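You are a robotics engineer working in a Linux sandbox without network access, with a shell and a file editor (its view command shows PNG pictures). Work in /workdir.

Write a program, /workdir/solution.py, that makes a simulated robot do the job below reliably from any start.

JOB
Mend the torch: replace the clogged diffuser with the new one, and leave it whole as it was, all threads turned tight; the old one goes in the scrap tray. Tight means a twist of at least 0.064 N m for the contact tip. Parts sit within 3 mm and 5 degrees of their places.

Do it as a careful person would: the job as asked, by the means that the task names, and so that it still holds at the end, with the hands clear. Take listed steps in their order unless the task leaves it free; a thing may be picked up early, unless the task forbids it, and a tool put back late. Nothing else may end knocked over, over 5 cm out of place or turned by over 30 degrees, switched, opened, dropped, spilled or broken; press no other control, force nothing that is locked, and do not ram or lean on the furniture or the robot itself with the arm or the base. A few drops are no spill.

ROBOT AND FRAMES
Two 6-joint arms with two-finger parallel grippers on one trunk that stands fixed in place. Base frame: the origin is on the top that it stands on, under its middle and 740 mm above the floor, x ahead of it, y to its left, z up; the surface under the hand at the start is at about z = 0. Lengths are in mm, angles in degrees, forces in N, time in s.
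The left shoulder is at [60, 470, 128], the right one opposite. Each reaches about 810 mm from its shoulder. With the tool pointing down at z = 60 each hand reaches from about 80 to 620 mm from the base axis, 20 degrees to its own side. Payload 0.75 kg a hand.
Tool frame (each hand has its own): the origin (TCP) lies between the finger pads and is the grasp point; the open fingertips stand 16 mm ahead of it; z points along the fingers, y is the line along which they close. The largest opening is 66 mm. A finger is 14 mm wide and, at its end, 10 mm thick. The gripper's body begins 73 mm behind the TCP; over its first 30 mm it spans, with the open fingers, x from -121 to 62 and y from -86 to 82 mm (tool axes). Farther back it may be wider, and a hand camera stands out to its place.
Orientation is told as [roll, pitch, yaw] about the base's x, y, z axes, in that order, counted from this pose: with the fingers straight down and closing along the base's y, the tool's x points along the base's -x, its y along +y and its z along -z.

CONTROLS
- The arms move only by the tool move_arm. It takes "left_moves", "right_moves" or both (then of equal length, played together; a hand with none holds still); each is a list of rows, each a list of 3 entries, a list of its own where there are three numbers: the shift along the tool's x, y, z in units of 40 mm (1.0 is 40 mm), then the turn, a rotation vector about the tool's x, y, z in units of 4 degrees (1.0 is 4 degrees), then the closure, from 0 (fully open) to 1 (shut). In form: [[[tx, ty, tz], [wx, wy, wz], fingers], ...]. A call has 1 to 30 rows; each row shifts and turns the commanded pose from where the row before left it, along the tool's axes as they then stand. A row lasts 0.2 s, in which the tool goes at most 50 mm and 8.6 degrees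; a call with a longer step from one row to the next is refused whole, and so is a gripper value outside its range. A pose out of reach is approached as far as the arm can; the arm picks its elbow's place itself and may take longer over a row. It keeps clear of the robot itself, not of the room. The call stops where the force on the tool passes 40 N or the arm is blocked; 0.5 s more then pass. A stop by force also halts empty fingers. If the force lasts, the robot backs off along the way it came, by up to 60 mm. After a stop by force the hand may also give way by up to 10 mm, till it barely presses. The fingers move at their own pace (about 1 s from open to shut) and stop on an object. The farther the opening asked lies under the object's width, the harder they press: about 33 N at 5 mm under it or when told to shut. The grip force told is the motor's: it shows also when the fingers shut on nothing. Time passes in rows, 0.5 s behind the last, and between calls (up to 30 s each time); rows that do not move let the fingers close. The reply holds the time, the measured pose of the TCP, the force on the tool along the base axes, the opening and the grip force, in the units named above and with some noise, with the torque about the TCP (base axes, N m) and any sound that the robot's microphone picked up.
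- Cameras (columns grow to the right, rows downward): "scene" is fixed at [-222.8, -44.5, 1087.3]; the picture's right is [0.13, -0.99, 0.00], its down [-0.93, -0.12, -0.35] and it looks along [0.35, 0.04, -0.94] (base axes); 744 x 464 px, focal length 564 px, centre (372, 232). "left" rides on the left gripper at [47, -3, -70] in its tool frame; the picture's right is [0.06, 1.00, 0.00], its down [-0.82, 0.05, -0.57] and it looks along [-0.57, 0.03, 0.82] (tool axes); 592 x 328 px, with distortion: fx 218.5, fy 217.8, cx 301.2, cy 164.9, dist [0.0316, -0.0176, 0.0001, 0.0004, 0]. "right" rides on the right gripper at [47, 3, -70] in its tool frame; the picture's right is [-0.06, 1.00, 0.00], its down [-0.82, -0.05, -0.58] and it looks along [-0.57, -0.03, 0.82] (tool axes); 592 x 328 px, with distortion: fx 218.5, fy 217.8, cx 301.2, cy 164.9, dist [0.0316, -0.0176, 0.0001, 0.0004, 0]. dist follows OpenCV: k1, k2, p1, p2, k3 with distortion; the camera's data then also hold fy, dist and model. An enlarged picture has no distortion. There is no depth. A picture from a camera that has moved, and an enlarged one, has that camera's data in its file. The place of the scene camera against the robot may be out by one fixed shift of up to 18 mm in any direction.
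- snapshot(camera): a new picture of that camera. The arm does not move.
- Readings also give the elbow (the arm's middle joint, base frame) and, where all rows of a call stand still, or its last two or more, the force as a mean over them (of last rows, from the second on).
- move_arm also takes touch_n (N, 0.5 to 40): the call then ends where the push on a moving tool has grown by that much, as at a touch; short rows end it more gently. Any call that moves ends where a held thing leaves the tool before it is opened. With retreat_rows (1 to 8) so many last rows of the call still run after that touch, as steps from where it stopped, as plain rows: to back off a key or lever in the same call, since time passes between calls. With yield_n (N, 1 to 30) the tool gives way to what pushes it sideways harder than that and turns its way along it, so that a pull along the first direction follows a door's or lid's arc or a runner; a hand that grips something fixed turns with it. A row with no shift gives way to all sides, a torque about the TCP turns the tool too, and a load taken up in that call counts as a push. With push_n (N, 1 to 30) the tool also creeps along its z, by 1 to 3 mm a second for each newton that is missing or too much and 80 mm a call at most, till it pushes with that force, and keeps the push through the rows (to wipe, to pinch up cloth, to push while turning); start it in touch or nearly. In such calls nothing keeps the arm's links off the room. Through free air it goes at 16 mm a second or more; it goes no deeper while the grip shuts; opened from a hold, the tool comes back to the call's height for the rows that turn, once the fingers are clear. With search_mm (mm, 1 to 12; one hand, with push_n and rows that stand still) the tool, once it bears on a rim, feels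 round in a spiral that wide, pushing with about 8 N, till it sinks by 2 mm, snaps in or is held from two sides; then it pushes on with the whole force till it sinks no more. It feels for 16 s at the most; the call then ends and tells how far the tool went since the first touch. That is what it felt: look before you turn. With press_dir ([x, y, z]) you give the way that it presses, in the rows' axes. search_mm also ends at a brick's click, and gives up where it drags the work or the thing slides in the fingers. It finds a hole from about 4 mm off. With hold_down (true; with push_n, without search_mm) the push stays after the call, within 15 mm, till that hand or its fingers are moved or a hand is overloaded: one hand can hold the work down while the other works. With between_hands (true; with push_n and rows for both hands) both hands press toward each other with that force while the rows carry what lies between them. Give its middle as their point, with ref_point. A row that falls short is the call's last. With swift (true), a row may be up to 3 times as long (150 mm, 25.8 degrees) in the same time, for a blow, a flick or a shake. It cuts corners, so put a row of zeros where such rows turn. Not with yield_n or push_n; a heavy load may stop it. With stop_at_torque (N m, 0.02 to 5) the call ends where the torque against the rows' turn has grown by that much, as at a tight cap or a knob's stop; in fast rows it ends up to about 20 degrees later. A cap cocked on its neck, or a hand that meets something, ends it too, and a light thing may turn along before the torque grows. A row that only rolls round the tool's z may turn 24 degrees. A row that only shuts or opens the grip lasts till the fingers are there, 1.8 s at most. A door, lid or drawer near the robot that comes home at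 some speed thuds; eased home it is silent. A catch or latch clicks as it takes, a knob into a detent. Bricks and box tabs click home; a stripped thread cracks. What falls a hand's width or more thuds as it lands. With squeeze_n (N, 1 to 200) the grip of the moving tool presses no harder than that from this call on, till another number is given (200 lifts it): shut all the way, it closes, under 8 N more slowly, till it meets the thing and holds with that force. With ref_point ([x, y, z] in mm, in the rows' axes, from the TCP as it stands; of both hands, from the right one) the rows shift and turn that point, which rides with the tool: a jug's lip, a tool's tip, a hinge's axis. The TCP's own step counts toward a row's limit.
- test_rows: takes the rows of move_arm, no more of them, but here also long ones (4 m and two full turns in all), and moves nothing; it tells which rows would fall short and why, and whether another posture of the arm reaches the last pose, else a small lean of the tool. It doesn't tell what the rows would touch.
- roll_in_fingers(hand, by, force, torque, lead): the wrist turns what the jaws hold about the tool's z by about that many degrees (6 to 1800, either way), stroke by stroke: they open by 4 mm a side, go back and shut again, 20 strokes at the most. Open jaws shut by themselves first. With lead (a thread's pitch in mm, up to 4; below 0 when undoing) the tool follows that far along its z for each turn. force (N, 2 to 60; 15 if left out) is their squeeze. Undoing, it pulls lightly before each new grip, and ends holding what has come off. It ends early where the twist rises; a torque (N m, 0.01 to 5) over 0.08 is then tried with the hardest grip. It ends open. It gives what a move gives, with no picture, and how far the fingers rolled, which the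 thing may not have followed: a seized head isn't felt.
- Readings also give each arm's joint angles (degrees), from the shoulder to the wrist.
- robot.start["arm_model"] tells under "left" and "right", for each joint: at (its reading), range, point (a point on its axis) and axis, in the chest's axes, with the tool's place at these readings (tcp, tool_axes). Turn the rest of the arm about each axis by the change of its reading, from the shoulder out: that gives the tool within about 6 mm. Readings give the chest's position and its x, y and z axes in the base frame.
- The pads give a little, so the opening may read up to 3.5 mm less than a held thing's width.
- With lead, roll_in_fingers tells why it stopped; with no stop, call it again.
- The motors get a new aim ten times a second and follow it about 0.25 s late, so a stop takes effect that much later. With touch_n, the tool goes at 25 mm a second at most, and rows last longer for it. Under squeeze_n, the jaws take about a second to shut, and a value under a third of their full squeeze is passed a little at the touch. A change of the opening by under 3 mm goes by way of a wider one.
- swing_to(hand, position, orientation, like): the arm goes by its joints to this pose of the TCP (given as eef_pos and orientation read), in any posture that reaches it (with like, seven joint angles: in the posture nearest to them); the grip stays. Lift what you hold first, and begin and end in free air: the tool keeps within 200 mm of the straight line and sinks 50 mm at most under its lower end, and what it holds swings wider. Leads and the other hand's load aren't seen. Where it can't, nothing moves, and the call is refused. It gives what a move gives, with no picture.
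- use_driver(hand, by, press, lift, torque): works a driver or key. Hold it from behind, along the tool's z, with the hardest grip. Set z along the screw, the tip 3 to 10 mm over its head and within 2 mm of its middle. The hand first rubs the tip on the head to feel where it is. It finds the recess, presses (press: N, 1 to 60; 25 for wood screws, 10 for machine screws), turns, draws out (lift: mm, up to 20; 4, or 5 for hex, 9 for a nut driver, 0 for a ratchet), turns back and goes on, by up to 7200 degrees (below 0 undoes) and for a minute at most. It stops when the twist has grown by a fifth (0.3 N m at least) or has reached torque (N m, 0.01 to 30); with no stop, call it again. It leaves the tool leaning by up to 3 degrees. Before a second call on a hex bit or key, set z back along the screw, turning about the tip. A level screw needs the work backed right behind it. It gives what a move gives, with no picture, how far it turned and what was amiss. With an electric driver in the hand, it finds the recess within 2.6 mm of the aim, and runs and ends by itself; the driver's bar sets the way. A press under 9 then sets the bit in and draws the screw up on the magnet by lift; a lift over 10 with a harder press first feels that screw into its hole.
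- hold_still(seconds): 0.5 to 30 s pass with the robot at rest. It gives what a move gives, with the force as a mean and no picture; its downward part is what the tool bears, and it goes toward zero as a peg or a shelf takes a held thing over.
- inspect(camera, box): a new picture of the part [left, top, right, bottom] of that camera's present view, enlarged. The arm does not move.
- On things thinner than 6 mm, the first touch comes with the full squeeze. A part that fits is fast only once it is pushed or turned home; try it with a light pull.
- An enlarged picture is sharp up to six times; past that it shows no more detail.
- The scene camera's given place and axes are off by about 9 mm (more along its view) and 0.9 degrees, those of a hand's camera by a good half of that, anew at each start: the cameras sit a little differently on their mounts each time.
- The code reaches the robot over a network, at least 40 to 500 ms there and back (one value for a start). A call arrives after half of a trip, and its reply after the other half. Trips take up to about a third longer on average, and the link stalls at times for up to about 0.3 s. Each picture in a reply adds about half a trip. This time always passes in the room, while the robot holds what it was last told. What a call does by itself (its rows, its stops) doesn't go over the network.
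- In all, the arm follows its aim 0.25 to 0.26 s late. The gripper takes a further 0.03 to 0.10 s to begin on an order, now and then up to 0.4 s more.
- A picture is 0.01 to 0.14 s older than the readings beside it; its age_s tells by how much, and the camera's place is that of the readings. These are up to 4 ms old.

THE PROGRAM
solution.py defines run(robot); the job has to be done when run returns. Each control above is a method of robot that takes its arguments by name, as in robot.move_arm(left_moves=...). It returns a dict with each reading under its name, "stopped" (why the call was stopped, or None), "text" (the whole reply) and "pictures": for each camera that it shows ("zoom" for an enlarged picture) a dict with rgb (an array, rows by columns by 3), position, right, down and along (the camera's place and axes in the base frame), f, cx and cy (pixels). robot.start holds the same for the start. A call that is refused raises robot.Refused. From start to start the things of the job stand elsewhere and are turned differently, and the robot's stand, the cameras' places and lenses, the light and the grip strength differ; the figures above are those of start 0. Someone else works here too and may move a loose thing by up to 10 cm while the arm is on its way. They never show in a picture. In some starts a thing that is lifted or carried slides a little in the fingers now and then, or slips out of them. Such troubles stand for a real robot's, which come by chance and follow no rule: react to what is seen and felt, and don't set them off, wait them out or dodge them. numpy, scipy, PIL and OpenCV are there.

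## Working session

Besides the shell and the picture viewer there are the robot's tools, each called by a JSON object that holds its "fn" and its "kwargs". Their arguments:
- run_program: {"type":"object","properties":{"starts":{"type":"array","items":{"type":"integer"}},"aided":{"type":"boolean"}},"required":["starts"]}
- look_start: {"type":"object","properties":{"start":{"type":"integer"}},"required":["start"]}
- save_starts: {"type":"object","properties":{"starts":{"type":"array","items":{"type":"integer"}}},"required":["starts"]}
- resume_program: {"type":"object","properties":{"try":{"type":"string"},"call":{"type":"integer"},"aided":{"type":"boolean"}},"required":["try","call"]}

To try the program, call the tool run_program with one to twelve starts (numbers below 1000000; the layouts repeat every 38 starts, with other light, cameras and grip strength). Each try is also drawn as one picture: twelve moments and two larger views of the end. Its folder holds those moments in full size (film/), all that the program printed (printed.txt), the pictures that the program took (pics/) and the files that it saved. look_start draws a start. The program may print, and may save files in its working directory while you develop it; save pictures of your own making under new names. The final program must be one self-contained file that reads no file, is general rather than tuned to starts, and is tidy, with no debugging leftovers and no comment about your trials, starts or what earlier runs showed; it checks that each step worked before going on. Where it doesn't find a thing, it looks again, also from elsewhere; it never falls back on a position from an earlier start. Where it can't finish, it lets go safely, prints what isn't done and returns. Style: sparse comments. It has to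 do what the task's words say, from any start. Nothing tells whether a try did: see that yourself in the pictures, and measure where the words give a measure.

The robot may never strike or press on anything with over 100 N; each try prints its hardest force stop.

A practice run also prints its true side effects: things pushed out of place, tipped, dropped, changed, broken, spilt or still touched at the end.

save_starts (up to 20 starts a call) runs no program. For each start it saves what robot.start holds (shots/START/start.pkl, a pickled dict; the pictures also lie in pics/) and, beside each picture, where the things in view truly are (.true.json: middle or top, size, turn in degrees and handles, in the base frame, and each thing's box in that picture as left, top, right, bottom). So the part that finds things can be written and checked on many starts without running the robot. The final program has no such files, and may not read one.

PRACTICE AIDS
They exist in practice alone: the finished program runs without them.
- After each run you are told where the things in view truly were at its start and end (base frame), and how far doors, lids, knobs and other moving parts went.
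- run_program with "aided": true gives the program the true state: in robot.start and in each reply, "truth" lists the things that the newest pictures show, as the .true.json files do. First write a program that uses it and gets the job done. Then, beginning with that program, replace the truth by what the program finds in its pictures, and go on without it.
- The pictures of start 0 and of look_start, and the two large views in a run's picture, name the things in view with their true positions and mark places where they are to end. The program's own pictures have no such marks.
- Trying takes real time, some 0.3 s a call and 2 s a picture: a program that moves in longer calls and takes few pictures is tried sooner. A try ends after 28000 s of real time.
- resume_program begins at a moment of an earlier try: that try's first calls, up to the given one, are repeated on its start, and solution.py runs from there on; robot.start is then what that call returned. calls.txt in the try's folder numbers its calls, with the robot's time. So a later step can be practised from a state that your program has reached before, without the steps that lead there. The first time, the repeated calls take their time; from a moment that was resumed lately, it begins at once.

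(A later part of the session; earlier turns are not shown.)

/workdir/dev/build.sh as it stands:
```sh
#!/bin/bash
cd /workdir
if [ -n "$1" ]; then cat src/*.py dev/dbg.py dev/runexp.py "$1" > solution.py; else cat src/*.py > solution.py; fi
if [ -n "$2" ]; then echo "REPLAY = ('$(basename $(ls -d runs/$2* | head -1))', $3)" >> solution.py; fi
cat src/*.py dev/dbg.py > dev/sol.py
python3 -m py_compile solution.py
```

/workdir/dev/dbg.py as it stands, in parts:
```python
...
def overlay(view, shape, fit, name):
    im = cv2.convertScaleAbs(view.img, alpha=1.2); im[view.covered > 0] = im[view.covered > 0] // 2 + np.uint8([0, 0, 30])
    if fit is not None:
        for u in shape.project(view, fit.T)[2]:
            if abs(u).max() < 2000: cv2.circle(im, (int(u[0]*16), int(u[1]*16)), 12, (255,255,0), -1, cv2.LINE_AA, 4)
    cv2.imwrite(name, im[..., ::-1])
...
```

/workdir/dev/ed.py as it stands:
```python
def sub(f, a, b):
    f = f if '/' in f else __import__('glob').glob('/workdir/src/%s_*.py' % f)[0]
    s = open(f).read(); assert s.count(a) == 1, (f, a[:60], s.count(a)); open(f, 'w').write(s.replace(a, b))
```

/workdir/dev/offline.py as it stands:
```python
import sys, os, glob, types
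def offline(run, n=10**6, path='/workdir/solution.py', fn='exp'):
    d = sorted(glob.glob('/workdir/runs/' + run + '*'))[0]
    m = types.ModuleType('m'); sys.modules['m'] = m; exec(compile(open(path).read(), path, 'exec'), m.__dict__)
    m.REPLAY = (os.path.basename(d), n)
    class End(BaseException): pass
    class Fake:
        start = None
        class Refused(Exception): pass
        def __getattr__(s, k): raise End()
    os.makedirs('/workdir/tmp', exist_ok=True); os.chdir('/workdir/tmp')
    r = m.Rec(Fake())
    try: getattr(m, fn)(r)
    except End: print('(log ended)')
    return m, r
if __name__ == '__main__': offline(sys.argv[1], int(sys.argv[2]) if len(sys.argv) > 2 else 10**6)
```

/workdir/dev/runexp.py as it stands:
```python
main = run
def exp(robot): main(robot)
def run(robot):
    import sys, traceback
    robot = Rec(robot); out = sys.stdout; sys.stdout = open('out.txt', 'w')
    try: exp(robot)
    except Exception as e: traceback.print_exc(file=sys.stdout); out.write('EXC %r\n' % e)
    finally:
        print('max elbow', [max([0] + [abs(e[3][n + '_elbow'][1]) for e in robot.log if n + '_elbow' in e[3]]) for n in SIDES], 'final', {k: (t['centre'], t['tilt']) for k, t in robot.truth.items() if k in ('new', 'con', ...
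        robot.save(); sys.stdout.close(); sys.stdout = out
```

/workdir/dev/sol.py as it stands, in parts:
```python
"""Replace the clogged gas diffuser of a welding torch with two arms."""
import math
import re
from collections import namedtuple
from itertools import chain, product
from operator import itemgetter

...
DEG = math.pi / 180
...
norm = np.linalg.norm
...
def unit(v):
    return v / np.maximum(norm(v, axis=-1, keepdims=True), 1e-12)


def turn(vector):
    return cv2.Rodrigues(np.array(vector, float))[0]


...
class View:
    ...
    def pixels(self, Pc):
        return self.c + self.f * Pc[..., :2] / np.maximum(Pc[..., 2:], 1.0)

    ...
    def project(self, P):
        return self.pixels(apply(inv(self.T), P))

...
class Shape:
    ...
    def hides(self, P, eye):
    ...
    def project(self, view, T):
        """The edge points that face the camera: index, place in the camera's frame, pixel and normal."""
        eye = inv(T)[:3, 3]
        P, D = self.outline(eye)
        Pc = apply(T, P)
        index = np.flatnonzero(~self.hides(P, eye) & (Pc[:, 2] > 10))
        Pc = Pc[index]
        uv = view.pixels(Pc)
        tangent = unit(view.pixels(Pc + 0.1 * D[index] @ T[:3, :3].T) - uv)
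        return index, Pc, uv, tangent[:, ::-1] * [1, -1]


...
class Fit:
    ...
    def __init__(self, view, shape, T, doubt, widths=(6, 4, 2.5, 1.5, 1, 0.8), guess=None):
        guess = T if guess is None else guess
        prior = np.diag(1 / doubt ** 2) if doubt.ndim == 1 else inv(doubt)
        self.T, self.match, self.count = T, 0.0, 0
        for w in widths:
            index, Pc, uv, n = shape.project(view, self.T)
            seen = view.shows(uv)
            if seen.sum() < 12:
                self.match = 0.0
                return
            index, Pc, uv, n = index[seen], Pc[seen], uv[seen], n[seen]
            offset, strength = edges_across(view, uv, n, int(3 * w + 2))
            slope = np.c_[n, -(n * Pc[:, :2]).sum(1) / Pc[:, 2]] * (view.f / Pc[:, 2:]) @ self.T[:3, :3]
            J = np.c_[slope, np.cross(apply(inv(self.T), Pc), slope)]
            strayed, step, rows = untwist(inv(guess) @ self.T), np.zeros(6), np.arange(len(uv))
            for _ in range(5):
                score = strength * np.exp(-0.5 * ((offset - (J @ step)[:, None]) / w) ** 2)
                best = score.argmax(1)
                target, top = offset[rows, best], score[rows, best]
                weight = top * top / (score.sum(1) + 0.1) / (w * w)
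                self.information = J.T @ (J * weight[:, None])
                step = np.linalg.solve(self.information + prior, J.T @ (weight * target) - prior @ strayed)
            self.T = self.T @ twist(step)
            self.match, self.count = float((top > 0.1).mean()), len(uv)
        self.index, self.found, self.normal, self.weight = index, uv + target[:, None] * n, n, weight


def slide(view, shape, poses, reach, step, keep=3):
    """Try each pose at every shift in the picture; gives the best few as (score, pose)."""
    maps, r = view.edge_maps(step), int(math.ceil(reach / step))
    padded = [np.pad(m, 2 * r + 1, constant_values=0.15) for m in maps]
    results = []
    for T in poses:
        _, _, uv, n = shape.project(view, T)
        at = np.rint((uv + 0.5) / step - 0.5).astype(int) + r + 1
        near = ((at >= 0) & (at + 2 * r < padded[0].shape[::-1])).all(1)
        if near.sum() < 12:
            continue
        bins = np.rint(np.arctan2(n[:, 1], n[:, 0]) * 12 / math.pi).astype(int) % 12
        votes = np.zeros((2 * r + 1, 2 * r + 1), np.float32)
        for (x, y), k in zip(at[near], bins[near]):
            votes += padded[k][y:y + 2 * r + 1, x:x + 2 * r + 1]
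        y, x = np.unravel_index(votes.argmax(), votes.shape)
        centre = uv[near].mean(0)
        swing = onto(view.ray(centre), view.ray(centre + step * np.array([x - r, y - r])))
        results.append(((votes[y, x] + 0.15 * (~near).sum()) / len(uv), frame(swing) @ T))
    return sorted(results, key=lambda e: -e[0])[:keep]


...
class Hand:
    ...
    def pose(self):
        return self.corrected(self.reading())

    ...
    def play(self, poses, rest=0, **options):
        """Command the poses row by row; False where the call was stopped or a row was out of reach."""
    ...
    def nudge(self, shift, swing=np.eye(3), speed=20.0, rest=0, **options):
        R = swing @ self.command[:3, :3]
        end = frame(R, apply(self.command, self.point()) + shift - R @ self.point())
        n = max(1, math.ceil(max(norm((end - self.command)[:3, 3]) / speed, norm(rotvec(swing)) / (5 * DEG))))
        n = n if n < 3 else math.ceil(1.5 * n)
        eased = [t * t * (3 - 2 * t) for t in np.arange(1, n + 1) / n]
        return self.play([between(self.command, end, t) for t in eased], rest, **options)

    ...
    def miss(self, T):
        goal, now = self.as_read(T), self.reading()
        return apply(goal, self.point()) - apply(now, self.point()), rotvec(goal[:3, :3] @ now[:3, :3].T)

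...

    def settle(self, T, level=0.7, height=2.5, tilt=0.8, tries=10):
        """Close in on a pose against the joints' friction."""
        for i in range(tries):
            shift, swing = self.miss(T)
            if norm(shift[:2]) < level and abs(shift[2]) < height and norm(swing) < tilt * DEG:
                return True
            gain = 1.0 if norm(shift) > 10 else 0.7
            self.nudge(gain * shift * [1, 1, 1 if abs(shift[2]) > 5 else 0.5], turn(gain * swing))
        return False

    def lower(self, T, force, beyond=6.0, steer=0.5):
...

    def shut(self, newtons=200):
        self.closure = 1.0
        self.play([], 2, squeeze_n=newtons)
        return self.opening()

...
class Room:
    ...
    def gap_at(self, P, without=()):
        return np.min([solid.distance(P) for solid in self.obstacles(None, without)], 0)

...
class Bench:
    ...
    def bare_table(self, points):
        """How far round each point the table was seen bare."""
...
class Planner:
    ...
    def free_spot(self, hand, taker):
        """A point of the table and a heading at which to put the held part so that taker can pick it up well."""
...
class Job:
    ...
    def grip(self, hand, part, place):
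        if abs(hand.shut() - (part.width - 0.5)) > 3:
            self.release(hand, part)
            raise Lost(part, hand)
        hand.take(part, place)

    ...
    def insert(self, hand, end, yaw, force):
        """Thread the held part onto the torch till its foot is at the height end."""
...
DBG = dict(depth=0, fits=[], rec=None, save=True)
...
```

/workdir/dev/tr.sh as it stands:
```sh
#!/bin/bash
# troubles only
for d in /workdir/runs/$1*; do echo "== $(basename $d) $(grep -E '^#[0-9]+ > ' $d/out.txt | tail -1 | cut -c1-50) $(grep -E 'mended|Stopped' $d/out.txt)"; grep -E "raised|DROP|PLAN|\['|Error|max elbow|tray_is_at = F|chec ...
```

```bash
cd /workdir; head -22 tmp/b.txt | cut -c1-220; grep -E "^ *#(3[0-9]|4[0-9]|5[0-5]) " runs/031_start7/out.txt | cut -c1-220
```

```text
120. -225.  312.]@80/12) |  
  #19 calibrate = None |  m1.00/68 new[156,76,11]/0 con[105,-40,179]/0 ste[105,-40,163]/0
  #20 route = ([ 120. -120.  312.]@85) |  
  #23 route = ([ 120. -140.  312.]@45) |  
  #26 route = ([ 120. -140.  312.]@125) |  
  #29 route = ([ 250. -290.  325.]@45) |  
  #30 note(tray,[ 91.5 215.8   0. ]@90) = None |  
  #30 note(block,[91.2 85.9  0. ]@90) = None |  
  #30 note(leaflet,[-190.8  -18.6    0. ]@82) = None |  
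  #30 note(new diffuser,[162.8  71.1   0. ]@0) = None |  
#30 > take_off_nozzle(r) t=66
  #30 heading_at_torch = (1.45,41.59) |  
  #31 route = ([113.  -44.3 277. ]@83,[113.  -44.3 237. ]@83) |  
  #34 sight = True | r [109.4 -42.6 231.7] yaw 83 tilt [ 0.3 -1.3] sup -0.4 tz 0.00 w 45.7 m0.90/250 new[156,76,11]/0 con[105,-40,179]/0 ste[105,-40,163]/0
  #42 sight = True | r [112.3 -43.9 162. ] yaw 83 tilt [ 0.  -0.4] sup -1.1 tz 0.01 w 45.7 m0.93/245 new[156,76,11]/0 con[105,-40,179]/0 ste[105,-40,163]/0
  #47 grip = None | r [112.8 -43.8 158.9] yaw 83 tilt [-0.  -0.1] sup -1.4 tz 0.00 w 25.3 foot [112.7 -44.3 125. ] 
  #48 ['heard: pop']
  #49 check_grip = 4.14 |  m0.92/91 new[156,76,11]/0 con[105,-40,179]/0 ste[106,-43,265]/2 clo[105,-41,156]/0 grip [-0.4 -0.  33.6] [ 1.6 -0.2]
  #49 free_spot = ([ -20. -180.    0.],1.84) |  
  #49 route = ([ -20.3 -179.5  288.6]@105,[ -20.3 -179.5   78.6]@105) |  
  #51 check_grip raised AssertionError((51, 'move_arm', 'inspect'))
#51 take_off_nozzle raised AssertionError((51, 'move_arm', 'inspect'))
  #30 note(tray,[ 91.5 215.8   0. ]@90) = None |  
  #30 note(block,[91.2 85.9  0. ]@90) = None |  
  #30 note(leaflet,[-190.8  -18.6    0. ]@82) = None |  
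  #30 note(new diffuser,[162.8  71.1   0. ]@0) = None |  
#30 > take_off_nozzle(r) t=66
  #30 heading_at_torch = (1.45,41.59) |  
  #31 route = ([113.  -44.3 277. ]@83,[113.  -44.3 237. ]@83) |  
  #34 sight = True | r [109.4 -42.6 231.7] yaw 83 tilt [ 0.3 -1.3] sup -0.4 tz 0.00 w 45.7 m0.90/250 new[156,76,11]/0 con[105,-40,179]/0 ste[105,-40,163]/0
  #42 sight = True | r [112.3 -43.9 162. ] yaw 83 tilt [ 0.  -0.4] sup -1.1 tz 0.01 w 45.7 m0.93/245 new[156,76,11]/0 con[105,-40,179]/0 ste[105,-40,163]/0
  #47 grip = None | r [112.8 -43.8 158.9] yaw 83 tilt [-0.  -0.1] sup -1.4 tz 0.00 w 25.3 foot [112.7 -44.3 125. ] 
  #48 ['heard: pop']
  #49 check_grip = 4.14 |  m0.92/91 new[156,76,11]/0 con[105,-40,179]/0 ste[106,-43,265]/2 clo[105,-41,156]/0 grip [-0.4 -0.  33.6] [ 1.6 -0.2]
  #49 free_spot = ([ -20. -160.    0.],2.09) |  
  #49 route = ([ 60.5 -97.7 259.6]@104,[  21.2 -213.4  164.5]@119,[ -20.4 -159.6   78.6]@119) |  
  #53 check_grip = 0.79 |  m0.91/92 new[156,76,11]/0 con[105,-40,179]/0 ste[-26,-162,83]/0 grip [-0.6 -0.1 33.9] [ 1.4 -0.2]
  #53 > let_down(r,[ -20. -160.    0.],2.09) t=122
```

```bash
cd /workdir; cat > dev/t17.py <<'EOF'
import sys, io, contextlib, numpy as np
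sys.path.insert(0, '/workdir/dev')
from offline import offline
out = {}
for v in ('old', 'new'):
    with contextlib.redirect_stdout(io.StringIO()):
        m, r = offline('031_start7', 49, path='/workdir/tmp/%s_e8.py' % v)
    job = m.DBG['job']; b = job.bench
    spots = np.array([(x, y, 0.0) for x in range(-140, 361, 20) for y in range(-300, 301, 20)])
    out[v] = (b.bare_table(spots), job.room.gap_at(spots + 10 * m.Z), b.torch, job.hands[1].errors, b.places['leaflet'], b.places['tray'], b.places['block'], job.hands[1].mount)
for a, b in zip(out['old'], out['new']): print(np.abs(a - b).max())
EOF
python3 dev/t17.py
```

```text
0.0
1.8985559790962725e-09
1.2385612535581458e-09
1.862023424337167e-09
1.5644445738871582e-09
1.8872157170335413e-09
1.7349037761960062e-09
1.4210854715202004e-14
```

```bash
cd /workdir; cat > dev/t17.py <<'EOF'
import sys, io, contextlib, numpy as np
sys.path.insert(0, '/workdir/dev')
from offline import offline
for v in ('old', 'new'):
    with contextlib.redirect_stdout(io.StringIO()):
        m, r = offline('031_start7', 49, path='/workdir/tmp/%s_e8.py' % v)
    job = m.DBG['job']; h = job.hands[1]
    pd = job.plan.put_down
    def put_down(hand, p, *a):
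        res = pd(hand, p, *a); print(v, p, res); return res
    job.plan.put_down = put_down
    print(h.grip[:3, 3], job.plan.free_spot(h, h))
EOF
python3 dev/t17.py | cut -c1-200 | head -40
```

```text
old [ -20. -180.    0.] (np.float64(1.8399638195805972), np.float64(18.49999999999999))
old [ -20. -160.    0.] (np.float64(2.0851499903721056), np.float64(18.499999999999993))
old [ 240. -200.    0.] (np.float64(0.982793723247329), np.float64(18.499999999999993))
old [ 240. -220.    0.] (np.float64(0.9467732738181398), np.float64(18.499999999999993))
old [ -20. -200.    0.] (np.float64(1.8588517738455226), np.float64(18.499999999999993))
old [ 240. -180.    0.] (np.float64(1.015302591529353), np.float64(18.499999999999993))
old [ -20. -140.    0.] (np.float64(0.7614347030557498), np.float64(18.499999999999993))
old [ 240. -160.    0.] (np.float64(1.0447299077981331), np.float64(18.499999999999993))
old [ 240. -240.    0.] (np.float64(0.906750163968212), np.float64(18.499999999999993))
old [ -20. -220.    0.] (np.float64(1.8804992713373527), np.float64(18.499999999999993))
old [ 220. -260.    0.] (np.float64(0.9197196053504169), np.float64(18.499999999999993))
old [ -40. -180.    0.] (np.float64(1.9028557943377822), np.float64(18.499999999999993))
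old [ -40. -160.    0.] (np.float64(1.8828384483574299), np.float64(15.440541455421325))
old [ 240. -260.    0.] (np.float64(0.8621700546672264), np.float64(18.499999999999993))
old [ 240. -140.    0.] (np.float64(1.0714496051147666), np.float64(18.499999999999993))
old [ 220. -240.    0.] (np.float64(0.9629943306809362), np.float64(18.49999999999999))
old [ -40. -200.    0.] (np.float64(1.925501978805837), np.float64(18.499999999999993))
old [ 220. -280.    0.] (np.float64(0.870903457075653), np.float64(18.499999999999993))
old [ 240. -120.    0.] (np.float64(1.0957855705297999), np.float64(18.499999999999993))
old [ -20. -240.    0.] (np.float64(1.9055331641117113), np.float64(18.499999999999993))
old [ 220. -220.    0.] (np.float64(1.0014831356942346), np.float64(18.499999999999993))
old [   0. -160.    0.] (np.float64(2.2855795619902097), np.float64(18.499999999999993))
old [ -40. -140.    0.] (np.float64(2.1268302797052336), np.float64(8.211771633235031))
old [ 260. -180.    0.] (np.float64(0.9670469933974603), np.float64(18.499999999999993))
old [ 260. -200.    0.] (np.float64(0.9332475286562039), np.float64(18.499999999999993))
old [   0. -180.    0.] (np.float64(1.7748143063874453), np.float64(18.499999999999993))
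old [ 240. -100.    0.] (np.float64(1.1180178549713606), np.float64(18.499999999999993))
old [ 260. -220.    0.] (np.float64(0.8960553845713439), np.float64(18.499999999999993))
old [ -40. -220.    0.] (np.float64(1.9513027039072615), np.float64(18.499999999999993))
old [ 220. -200.    0.] (np.float64(1.0358412530088001), np.float64(18.499999999999993))
old [ 200. -280.    0.] (np.float64(0.9357695914045828), np.float64(18.49999999999999))
old [ 240. -280.    0.] (np.float64(0.8124186125847132), np.float64(18.499999999999993))
old [ -20. -120.    0.] (np.float64(0.7483099440129417), np.float64(15.263624608361745))
old [240. -80.   0.] (np.float64(1.1383885512243588), np.float64(18.499999999999993))
old [   0. -140.    0.] (np.float64(2.536047989984823), np.float64(18.499999999999993))
old [ 220. -300.    0.] (np.float64(0.8156919233162234), np.float64(18.499999999999993))
old [240. -60.   0.] (np.float64(1.1571071135160333), np.float64(18.499999999999993))
old [ 260. -240.    0.] (np.float64(0.8550527371260165), np.float64(18.499999999999993))
old [   0. -200.    0.] (np.float64(1.7894652726688385), np.float64(18.499999999999993))
old [ 260. -160.    0.] (np.float64(0.9978301839061905), np.float64(18.499999999999993))
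```

```bash
cd /workdir; python3 - <<'EOF'
import sys; sys.path.insert(0, '/workdir/dev')
from ed import sub
sub('h', 'natural + a) for up in (0, 30, 60)])', 'natural + a) for up in (5, 30, 60)])')
sub('i', '''        self.thread_taken, self.troubles = False, (Failed, robot.Refused)
''', '''        self.thread_taken = False
''')
sub('i', '''            except self.troubles as trouble:
                print(f"While letting go, {trouble}.")
''', '''            except Exception as trouble:
                print(f"While letting go: {trouble}.")
''')
sub('i', '''        except self.troubles as trouble:
            print(f"Stopped because {trouble}. Not done: {', '.join(steps)}.")
''', '''        except Exception as trouble:
            print(f"Stopped: {trouble}. Not done: {', '.join(steps)}.")
''')
EOF
cat > dev/unused.py <<'EOF'
import ast, collections
src = open('/workdir/solution.py').read(); t = ast.parse(src)
names = collections.Counter()
for n in ast.walk(t):
    if isinstance(n, ast.Name) and isinstance(n.ctx, ast.Load): names[n.id] += 1
    if isinstance(n, ast.Attribute) and isinstance(n.ctx, ast.Load): names[n.attr] += 1
for n in ast.walk(t):
    if isinstance(n, (ast.FunctionDef, ast.ClassDef)) and not names[n.name] and not n.name.startswith('__'): print('unused def', n.name)
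    if isinstance(n, ast.Attribute) and isinstance(n.ctx, ast.Store) and not names[n.attr]: print('unused attr', n.attr, n.lineno)
    if isinstance(n, (ast.Import, ast.ImportFrom)):
        for a in n.names:
            if not names[a.asname or a.name]: print('unused import', a.name)
    if isinstance(n, ast.FunctionDef):
        loads = {m.id for m in ast.walk(n) if isinstance(m, ast.Name) and isinstance(m.ctx, ast.Load)}
        stores = {m.id for m in ast.walk(n) if isinstance(m, ast.Name) and isinstance(m.ctx, ast.Store)} | {a.arg for a in n.args.args}
        for s in stores - loads - {'_', 'self'}: print('unused local', n.name, s)
for n in t.body:
    if isinstance(n, ast.Assign):
        for m in ast.walk(n):
            if isinstance(m, ast.Name) and isinstance(m.ctx, ast.Store) and not names[m.id]: print('unused const', m.id)
EOF
dev/build.sh; python3 dev/unused.py; grep -n "self.index\|\.found\|\.normal\b\|\.weight\|\"brown\"\|\"black\"\|\"copper\"\|\"wood\"" solution.py | cut -c1-140
```

```text
unused def run
unused local settle i
190:                "wood": lambda: (r > 1.07 * g) & (r < 1.45 * g) & (g > 1.2 * b) & (g < 1.75 * b) & (r > 120),
191:                "copper": lambda: (r > 1.4 * g) & (g > 1.35 * b) & (r > 80),
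192:                "brown": lambda: (r > g) & (g > b) & (high < 90),
193:                "black": lambda: high < 45}[name]()
345:        self.index, self.found, self.normal, self.weight = index, uv + target[:, None] * n, n, weight
960:            p = T[:3, 3] + self.random.normal(0, 60, 3)
962:            yaw = self.random.choice([heading(T), hand.bearing(p)]) + self.random.normal(0, 20 * DEG)
1038:        own, unknown = view.colour(colour), view.colour("black") | (view.covered > 0)
1068:        jitter = random.normal(0, scale, (16 * len(best), 3)) * [stride, stride, 0.25]
1090:          "block": ("wood", box_faces(BLOCK), block_solids),
1239:        marked = {NEW: "white", TIP: "copper", NOZZLE: "white", OLD: "brown"}[part]
```

```bash
cd /workdir; python3 - <<'EOF'
import sys; sys.path.insert(0, '/workdir/dev')
from ed import sub
sub('b', '''        self.index, self.found, self.normal, self.weight = index, uv + target[:, None] * n, n, weight
''', '')
sub('b', '''        """The edge points that face the camera: index, place in the camera's frame, pixel and normal."""
''', '''        """The edge points that face the camera: place in the camera's frame, pixel and normal."""
''')
sub('b', '''        index = np.flatnonzero(~self.hides(P, eye) & (Pc[:, 2] > 10))
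        Pc = Pc[index]
        uv = view.pixels(Pc)
        tangent = unit(view.pixels(Pc + 0.1 * D[index] @ T[:3, :3].T) - uv)
        return index, Pc, uv, tangent[:, ::-1] * [1, -1]
''', '''        facing = ~self.hides(P, eye) & (Pc[:, 2] > 10)
        Pc, D = Pc[facing], D[facing]
        uv = view.pixels(Pc)
        tangent = unit(view.pixels(Pc + 0.1 * D @ T[:3, :3].T) - uv)
        return Pc, uv, tangent[:, ::-1] * [1, -1]
''')
sub('b', 'index, Pc, uv, n = shape.project(view, self.T)', 'Pc, uv, n = shape.project(view, self.T)')
sub('b', 'index, Pc, uv, n = index[seen], Pc[seen], uv[seen], n[seen]', 'Pc, uv, n = Pc[seen], uv[seen], n[seen]')
sub('b', '_, _, uv, n = shape.project(view, T)', '_, uv, n = shape.project(view, T)')
sub('/workdir/dev/dbg.py', 'shape.project(view, fit.T)[2]', 'shape.project(view, fit.T)[1]')
sub('d', '''    def settle(self, T, level=0.7, height=2.5, tilt=0.8, tries=10):
        """Close in on a pose against the joints' friction."""
        for i in range(tries):
            shift, swing = self.miss(T)
            if norm(shift[:2]) < level and abs(shift[2]) < height and norm(swing) < tilt * DEG:
                return True
            gain = 1.0 if norm(shift) > 10 else 0.7
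            self.nudge(gain * shift * [1, 1, 1 if abs(shift[2]) > 5 else 0.5], turn(gain * swing))
        return False
''', '''    def settle(self, T, level, height=2.5, tilt=0.8):
        """Close in on a pose against the joints' friction."""
        for _ in range(10):
            shift, swing = self.miss(T)
            if norm(shift[:2]) < level and abs(shift[2]) < height and norm(swing) < tilt * DEG:
                return
            gain = 1.0 if norm(shift) > 10 else 0.7
            self.nudge(gain * shift * [1, 1, 1 if abs(shift[2]) > 5 else 0.5], turn(gain * swing))
''')
sub('d', '''    def shut(self, newtons=200):
        self.closure = 1.0
        self.play([], 2, squeeze_n=newtons)
''', '''    def shut(self):
        self.closure = 1.0
        self.play([], 2, squeeze_n=200)
''')
sub('a', '''"""Replace the clogged gas diffuser of a welding torch with two arms."""
''', '''"""Replace the clogged gas diffuser of a welding torch with two arms.

The hand cameras find the things by fitting their known shapes to the pictures, and each look at the torch
corrects the arm's pose. The hand on the tray's side swaps the diffusers, the other minds nozzle and contact tip.
"""
''')
EOF
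grep -n "shut(\|settle(" src/*.py | cut -c1-150; dev/build.sh; python3 dev/unused.py; dev/build.sh dev/e0.py
```

```text
src/d_hand.py:133:    def settle(self, T, level, height=2.5, tilt=0.8):
src/d_hand.py:165:    def shut(self):
src/i_job.py:36:        if abs(hand.shut() - (part.width - 0.5)) > 3:
src/i_job.py:86:                hand.settle(backed(place @ relative, back), level, 2.5 * level)
src/i_job.py:88:            hand.settle(place @ relative, 1.0, 2.5)
src/i_job.py:127:        hand.settle(hand.holding_at(p + 9 * Z, yaw), 2, 4, 1)
src/i_job.py:167:        hand.settle(above, 1.2, 5)
src/i_job.py:169:        hand.settle(grasp, 1.2)
src/i_job.py:171:        hand.settle(grasp, 0.8)
src/i_job.py:203:            hand.settle(at(mouth + 7), 1, 3, 0.6)
src/i_job.py:205:            hand.settle(at(mouth + 5, aside), 0.4, 3, 0.8)
src/i_job.py:254:        hand.settle(self.round_part(TIP, yaw, float(np.clip(out, 0, THREAD))), 1.2, 2.0, 1.5)
src/i_job.py:255:        if not 9 < hand.shut() < 15:
unused def run
```

{"fn": "run_program", "kwargs": {"starts": [100,101,102,103,104,105,106,107,108,109,110,111]}}

```text
start 100: the program ran to its end; ended at 754 s after 468 calls; force stops 0; side effects: none; picture: runs/032_start100/film.png
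truly, at the start (base frame, mm): new diffuser middle [79.0, -231.0, 11.0], turned -155.0 degrees; steel gas nozzle middle [145.0, -10.0, 163.0], turned -90.0 degrees; scrap tray top [48.0, -122.0, 4.0], turned 179.0 degrees; leaflet middle [346.0, -74.0, 133.0], turned -97.0 degrees; tip block middle [165.0, -140.0, 8.0], turned -90.0 degrees
truly, at the end (base frame, mm): new diffuser middle [145.0, -10.0, 156.0], turned -161.0 degrees; contact tip middle [145.0, -10.0, 179.0], turned -81.0 degrees; steel gas nozzle middle [145.0, -11.0, 163.0], turned -81.0 degrees; clogged diffuser middle [53.0, -123.0, 15.0], turned -93.0 degrees; scrap tray top [48.0, -122.0, 4.0], turned 179.0 degrees; scrap tray middle [48.0, -122.0, 15.0], turned 179.0 degrees; tip block middle [165.0, -140.0, 8.0], turned -90.0 degrees; leaflet middle [346.0, -74.0, 133.0], turned -97.0 degrees

start 101: the program ran to its end; ended at 688 s after 461 calls; force stops 0; side effects: none; picture: runs/032_start101/film.png
truly, at the start (base frame, mm): new diffuser middle [7.0, -141.0, 11.0], turned 46.0 degrees; steel gas nozzle middle [145.0, -10.0, 163.0], turned -90.0 degrees; scrap tray top [165.0, -270.0, 4.0], turned -90.0 degrees; scrap tray middle [165.0, -270.0, 15.0], turned -90.0 degrees; tip block middle [165.0, -140.0, 8.0], turned -90.0 degrees; leaflet middle [364.0, 13.0, 133.0], turned -85.0 degrees
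truly, at the end (base frame, mm): new diffuser middle [145.0, -10.0, 156.0], turned 67.0 degrees; contact tip middle [145.0, -10.0, 179.0], turned -83.0 degrees; steel gas nozzle middle [145.0, -11.0, 163.0], turned -91.0 degrees; scrap tray top [165.0, -270.0, 4.0], turned -90.0 degrees; scrap tray middle [165.0, -270.0, 15.0], turned -90.0 degrees; tip block middle [165.0, -140.0, 8.0], turned -90.0 degrees

start 102: the program ran to its end; ended at 800 s after 602 calls; force stops 0; side effects: none; picture: runs/032_start102/film.png
truly, at the start (base frame, mm): new diffuser middle [156.0, 32.0, 11.0], turned 97.0 degrees; steel gas nozzle middle [55.0, 10.0, 163.0], turned 90.0 degrees; scrap tray top [173.0, 174.0, 4.0], turned 137.0 degrees; scrap tray middle [173.0, 174.0, 15.0], turned 137.0 degrees
truly, at the end (base frame, mm): new diffuser middle [55.0, 10.0, 156.0], turned 54.0 degrees; contact tip middle [55.0, 10.0, 179.0], turned 111.0 degrees; steel gas nozzle middle [55.0, 10.0, 163.0], turned 166.0 degrees; clogged diffuser middle [176.0, 170.0, 15.0], turned 106.0 degrees; scrap tray top [173.0, 174.0, 4.0], turned 137.0 degrees; scrap tray middle [173.0, 174.0, 15.0], turned 137.0 degrees; tip block middle [35.0, 140.0, 8.0], turned 90.0 degrees

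start 103: the program ran to its end; ended at 650 s after 410 calls; force stops 0; side effects: none; picture: runs/032_start103/film.png
truly, at the start (base frame, mm): new diffuser middle [25.0, -96.0, 11.0], turned 73.0 degrees; steel gas nozzle middle [145.0, -10.0, 163.0], turned -90.0 degrees; scrap tray middle [165.0, -270.0, 15.0], turned -90.0 degrees; tip block middle [165.0, -140.0, 8.0], turned -90.0 degrees
truly, at the end (base frame, mm): new diffuser middle [145.0, -10.0, 156.0], turned 38.0 degrees; contact tip middle [145.0, -10.0, 179.0], turned -81.0 degrees; steel gas nozzle middle [145.0, -11.0, 163.0], turned -91.0 degrees; scrap tray middle [165.0, -270.0, 15.0], turned -90.0 degrees; tip block middle [165.0, -140.0, 8.0], turned -90.0 degrees

start 104: the program ran to its end; ended at 568 s after 439 calls; force stops 0; side effects: none; picture: runs/032_start104/film.png
truly, at the start (base frame, mm): new diffuser middle [-1.0, -102.0, 11.0], turned -47.0 degrees; steel gas nozzle middle [145.0, -10.0, 163.0], turned -90.0 degrees; scrap tray top [165.0, -270.0, 4.0], turned -90.0 degrees; scrap tray middle [165.0, -270.0, 15.0], turned -90.0 degrees; leaflet middle [441.0, -70.0, 133.0], turned -107.0 degrees; tip block middle [165.0, -140.0, 8.0], turned -90.0 degrees
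truly, at the end (base frame, mm): new diffuser middle [145.0, -10.0, 156.0], turned -47.0 degrees; contact tip middle [145.0, -10.0, 179.0], turned -83.0 degrees; steel gas nozzle middle [145.0, -11.0, 163.0], turned -92.0 degrees; clogged diffuser middle [166.0, -274.0, 15.0], turned -153.0 degrees; scrap tray top [165.0, -270.0, 4.0], turned -90.0 degrees; scrap tray middle [165.0, -270.0, 15.0], turned -90.0 degrees; tip block middle [165.0, -140.0, 8.0], turned -90.0 degrees; leaflet middle [441.0, -70.0, 133.0], turned -107.0 degrees

start 105: the program ran to its end; ended at 671 s after 460 calls; force stops 0; side effects: none; picture: runs/032_start105/film.png
truly, at the start (base frame, mm): new diffuser middle [244.0, 101.0, 11.0], turned 8.0 degrees; steel gas nozzle middle [105.0, -40.0, 163.0], turned 90.0 degrees; scrap tray top [85.0, 220.0, 4.0], turned 90.0 degrees; scrap tray middle [85.0, 220.0, 15.0], turned 90.0 degrees; tip block middle [85.0, 90.0, 8.0], turned 90.0 degrees
truly, at the end (base frame, mm): contact tip middle [105.0, -40.0, 179.0], turned -166.0 degrees; steel gas nozzle middle [105.0, -39.0, 163.0], turned 91.0 degrees; clogged diffuser middle [84.0, 219.0, 15.0], turned 15.0 degrees; scrap tray top [85.0, 220.0, 4.0], turned 90.0 degrees; scrap tray middle [85.0, 220.0, 15.0], turned 90.0 degrees; tip block middle [85.0, 90.0, 8.0], turned 90.0 degrees; leaflet middle [-181.0, -69.0, 133.0], turned 95.0 degrees

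start 106: the program ran to its end; ended at 913 s after 689 calls; force stops 0; side effects: none; picture: runs/032_start106/film.png
truly, at the start (base frame, mm): new diffuser middle [174.0, -16.0, 11.0], turned 117.0 degrees; steel gas nozzle middle [55.0, 10.0, 163.0], turned 90.0 degrees; scrap tray top [35.0, 270.0, 4.0], turned 90.0 degrees
truly, at the end (base frame, mm): new diffuser middle [55.0, 10.0, 156.0], turned 32.0 degrees; contact tip middle [55.0, 10.0, 179.0], turned 107.0 degrees; steel gas nozzle middle [56.0, 10.0, 163.0], turned 151.0 degrees; clogged diffuser middle [36.0, 250.0, 15.0], turned 124.0 degrees; scrap tray top [35.0, 270.0, 4.0], turned 90.0 degrees; scrap tray middle [35.0, 270.0, 15.0], turned 90.0 degrees; tip block middle [35.0, 140.0, 8.0], turned 90.0 degrees

start 107: the program ran to its end; ended at 623 s after 420 calls; force stops 0; side effects: none; picture: runs/032_start107/film.png
truly, at the start (base frame, mm): new diffuser middle [225.0, 66.0, 11.0], turned -94.0 degrees; steel gas nozzle middle [145.0, -10.0, 163.0], turned -90.0 degrees; scrap tray top [165.0, -270.0, 4.0], turned -90.0 degrees; leaflet middle [396.0, -137.0, 133.0], turned -105.0 degrees; tip block middle [165.0, -140.0, 8.0], turned -90.0 degrees; scrap tray middle [165.0, -270.0, 15.0], turned -90.0 degrees
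truly, at the end (base frame, mm): contact tip middle [145.0, -10.0, 179.0], turned -96.0 degrees; steel gas nozzle middle [145.0, -10.0, 163.0], turned -59.0 degrees; clogged diffuser middle [167.0, -272.0, 15.0], turned -136.0 degrees; scrap tray top [165.0, -270.0, 4.0], turned -90.0 degrees; scrap tray middle [165.0, -270.0, 15.0], turned -90.0 degrees; tip block middle [165.0, -140.0, 8.0], turned -90.0 degrees; leaflet middle [396.0, -137.0, 133.0], turned -105.0 degrees

start 108: the program ran to its end; ended at 922 s after 594 calls; force stops 0; side effects: none; picture: runs/032_start108/film.png
truly, at the start (base frame, mm): new diffuser middle [164.0, -27.0, 11.0], turned 49.0 degrees; contact tip middle [55.0, 10.0, 179.0], turned 90.0 degrees; steel gas nozzle middle [55.0, 10.0, 163.0], turned 90.0 degrees; scrap tray middle [35.0, 270.0, 15.0], turned 90.0 degrees
truly, at the end (base frame, mm): contact tip middle [55.0, 10.0, 179.0], turned 110.0 degrees; steel gas nozzle middle [55.0, 10.0, 163.0], turned 86.0 degrees; clogged diffuser middle [39.0, 250.0, 15.0], turned 24.0 degrees; scrap tray top [35.0, 270.0, 4.0], turned 90.0 degrees; scrap tray middle [35.0, 270.0, 15.0], turned 90.0 degrees; tip block middle [35.0, 140.0, 8.0], turned 90.0 degrees; leaflet middle [-222.0, 62.0, 133.0], turned 71.0 degrees

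start 109: the program ran to its end; ended at 787 s after 520 calls; force stops 0; side effects: none; picture: runs/032_start109/film.png
truly, at the start (base frame, mm): new diffuser middle [109.0, -106.0, 11.0], turned 175.0 degrees; steel gas nozzle middle [145.0, -10.0, 163.0], turned -90.0 degrees; scrap tray top [165.0, -270.0, 4.0], turned -90.0 degrees; scrap tray middle [165.0, -270.0, 15.0], turned -90.0 degrees; tip block middle [165.0, -140.0, 8.0], turned -90.0 degrees
truly, at the end (base frame, mm): new diffuser middle [145.0, -10.0, 156.0], turned 137.0 degrees; contact tip middle [145.0, -10.0, 179.0], turned -81.0 degrees; steel gas nozzle middle [145.0, -11.0, 163.0], turned -90.0 degrees; clogged diffuser middle [161.0, -273.0, 15.0], turned -121.0 degrees; scrap tray top [165.0, -270.0, 4.0], turned -90.0 degrees; scrap tray middle [165.0, -270.0, 15.0], turned -90.0 degrees; tip block middle [165.0, -140.0, 8.0], turned -90.0 degrees; leaflet middle [362.0, 78.0, 133.0], turned -89.0 degrees

start 110: the program ran to its end; ended at 603 s after 451 calls; force stops 0; side effects: none; picture: runs/032_start110/film.png
truly, at the start (base frame, mm): new diffuser middle [65.0, -258.0, 11.0], turned 153.0 degrees; steel gas nozzle middle [145.0, -10.0, 163.0], turned -90.0 degrees; scrap tray top [165.0, -270.0, 4.0], turned -90.0 degrees; scrap tray middle [165.0, -270.0, 15.0], turned -90.0 degrees; tip block middle [165.0, -140.0, 8.0], turned -90.0 degrees; leaflet middle [381.0, 110.0, 133.0], turned -81.0 degrees
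truly, at the end (base frame, mm): new diffuser middle [145.0, -10.0, 156.0], turned 73.0 degrees; contact tip middle [145.0, -10.0, 179.0], turned -81.0 degrees; steel gas nozzle middle [145.0, -11.0, 163.0], turned -90.0 degrees; clogged diffuser middle [162.0, -273.0, 15.0], turned -138.0 degrees; scrap tray top [165.0, -270.0, 4.0], turned -90.0 degrees; scrap tray middle [165.0, -270.0, 15.0], turned -90.0 degrees; tip block middle [165.0, -140.0, 8.0], turned -90.0 degrees

start 111: the program ran to its end; ended at 613 s after 438 calls; force stops 0; side effects: none; picture: runs/032_start111/film.png
truly, at the start (base frame, mm): new diffuser middle [72.0, -228.0, 11.0], turned -29.0 degrees; steel gas nozzle middle [145.0, -10.0, 163.0], turned -90.0 degrees; scrap tray middle [165.0, -270.0, 15.0], turned -90.0 degrees; tip block middle [165.0, -140.0, 8.0], turned -90.0 degrees; leaflet middle [361.0, -19.0, 133.0], turned -85.0 degrees
truly, at the end (base frame, mm): new diffuser middle [145.0, -10.0, 156.0], turned -126.0 degrees; contact tip middle [145.0, -10.0, 179.0], turned -82.0 degrees; steel gas nozzle middle [145.0, -11.0, 163.0], turned -150.0 degrees; scrap tray middle [165.0, -270.0, 15.0], turned -90.0 degrees; tip block middle [165.0, -140.0, 8.0], turned -90.0 degrees
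```

```bash
cd /workdir; dev/tr.sh 032; cat dev/t12.py; python3 dev/t12.py 032
```

```text
== 032_start100 #385 > slip_on(l,nozzle,18.00) t=638 The torch is mended.
#46 check_grip = 4.17 |  m0.93/99  grip [ 0.3 -0.  41.3] [-0.1  0.1]
max elbow [488.6, 495.2] final {}
== 032_start101 #401 > slip_on(l,nozzle,18.00) t=608 The torch is mended.
#195 pick raised Lost('the new diffuser was lost')
#195 slip_on raised Lost('the new diffuser was lost')
max elbow [490.3, 502.2] final {}
== 032_start102 #500 > slip_on(r,nozzle,18.00) t=682 The torch is mended.
max elbow [489.8, 494.2] final {}
== 032_start103 #340 > slip_on(l,nozzle,18.00) t=558 The torch is mended.
#58 ['left hand out of reach, approached as far as the arm can: row 20 (row 20: joint 5 at its end (1 is at the shou']
#211 check_grip = 6.07 |  m0.99/69  grip [13.5  0.2 16.4] [-31.8  -0.2]
max elbow [489.5, 503.4] final {}
== 032_start104 #358 > slip_on(l,nozzle,18.00) t=481 The torch is mended.
max elbow [487.8, 503.6] final {}
== 032_start105 #397 > slip_on(r,nozzle,18.00) t=592 The torch is mended.
max elbow [488.9, 487.0] final {}
== 032_start106 #452 > slip_on(r,nozzle,18.00) t=654 The torch is mended.
max elbow [524.5, 490.8] final {}
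== 032_start107 #347 > slip_on(l,nozzle,18.00) t=526 The torch is mended.
#43 ['heard: thud']
#43 take_off_nozzle raised Lost('the nozzle was lost')
max elbow [497.2, 502.1] final {}
== 032_start108 #530 > slip_on(r,nozzle,18.00) t=820 The torch is mended.
#43 check_grip = 11.92 |  m0.96/102  grip [ 0.7 -0.2 51.4] [0.3 0.2]
max elbow [510.3, 495.1] final {}
== 032_start109 #450 > slip_on(l,nozzle,18.00) t=691 The torch is mended.
#68 ['left hand out of reach, approached as far as the arm can: row 20 (row 20: joint 5 at its end (1 is at the shou']
#248 pick raised Lost('the new diffuser was lost')
#248 slip_on raised Lost('the new diffuser was lost')
max elbow [487.1, 504.7] final {}
== 032_start110 #383 > slip_on(l,nozzle,18.00) t=524 The torch is mended.
#253 check_grip = 5.83 |  m1.00/68  grip [-0.6  0.1 27.4] [ 0.8 -0.5]
max elbow [486.5, 501.8] final {}
== 032_start111 #360 > slip_on(l,nozzle,18.00) t=513 The torch is mended.
max elbow [489.8, 496.2] final {}
import pickle, sys, glob
for d in sorted(glob.glob('/workdir/runs/' + sys.argv[1] + '*')):
    s, log = pickle.load(open(d + '/log.pkl', 'rb'))
    seq = []
    for i, (n, kw, _, r) in enumerate(log):
        for t in r.get('truth', []):
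            if t['name'] == 'contact tip' and 'centre' in t and n != 'move_arm':
                e = (t['centre'][2], t['yaw'])
                if not seq or seq[-1][1:] != e: seq.append((i + 1,) + e)
    side = next(k[:-6] for n, kw, _, r in log if 'stop_at_torque' in kw for k in kw if k.endswith('_moves'))
    i0 = max(i for i, (n, kw, _, r) in enumerate(log) if 'stop_at_torque' in kw)
    tz = [log[i][3][side + '_ft_torque'][2] for i in range(i0, i0 + 14) if side + '_ft_torque' in log[i][3]]
    print(d[-11:], [e for e in seq if 178 <= e[1] <= 184], tz)
32_start100 [] [-0.05, 0.12, 0.27, 0.22, 0.0, 0.04, 0.04, 0.03, 0.0, -0.01, 0.02, 0.0]
32_start101 [] [-0.06, 0.16, 0.3, 0.24, 0.01, 0.02, 0.0, 0.01, -0.01, 0.01, 0.02, 0.0]
32_start102 [] [-0.15, 0.05, 0.12, 0.15, 0.15, 0.3, 0.24, 0.02, -0.02, 0.01, 0.01, -0.03, -0.02]
32_start103 [] [-0.08, 0.11, 0.33, 0.29, 0.0, -0.03, -0.04, 0.04, -0.01, 0.02, 0.0, 0.0]
32_start104 [] [0.03, 0.11, 0.12, 0.19, 0.29, 0.24, 0.01, 0.02, 0.01, -0.05, -0.01, 0.0]
32_start105 [] [-0.05, 0.12, 0.3, 0.25, -0.02, 0.0, 0.02, 0.02, -0.01, -0.03, 0.0, -0.02]
32_start106 [] [-0.11, 0.07, 0.34, 0.27, -0.03, -0.01, -0.03, -0.02, 0.04, 0.02, 0.03, 0.0]
32_start107 [] [-0.06, 0.07, 0.23, 0.29, 0.0, -0.03, -0.01, -0.13, 0.13, 0.07, 0.1, 0.14]
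32_start108 [] [-0.08, 0.14, 0.29, 0.25, 0.01, -0.02, 0.0, 0.0, 0.0, 0.01, -0.02, -0.05]
32_start109 [] [-0.06, 0.11, 0.39, 0.29, -0.05, -0.02, 0.01, 0.0, -0.03, -0.01, 0.0, -0.01]
32_start110 [] [-0.1, 0.05, 0.16, 0.14, 0.12, 0.24, 0.13, 0.27, 0.22, -0.03, 0.0, 0.03, 0.01, 0.0]
32_start111 [] [-0.13, 0.03, 0.12, 0.12, 0.23, 0.18, 0.28, 0.25, 0.02, 0.02, 0.04, 0.0, -0.02, 0.01]
```

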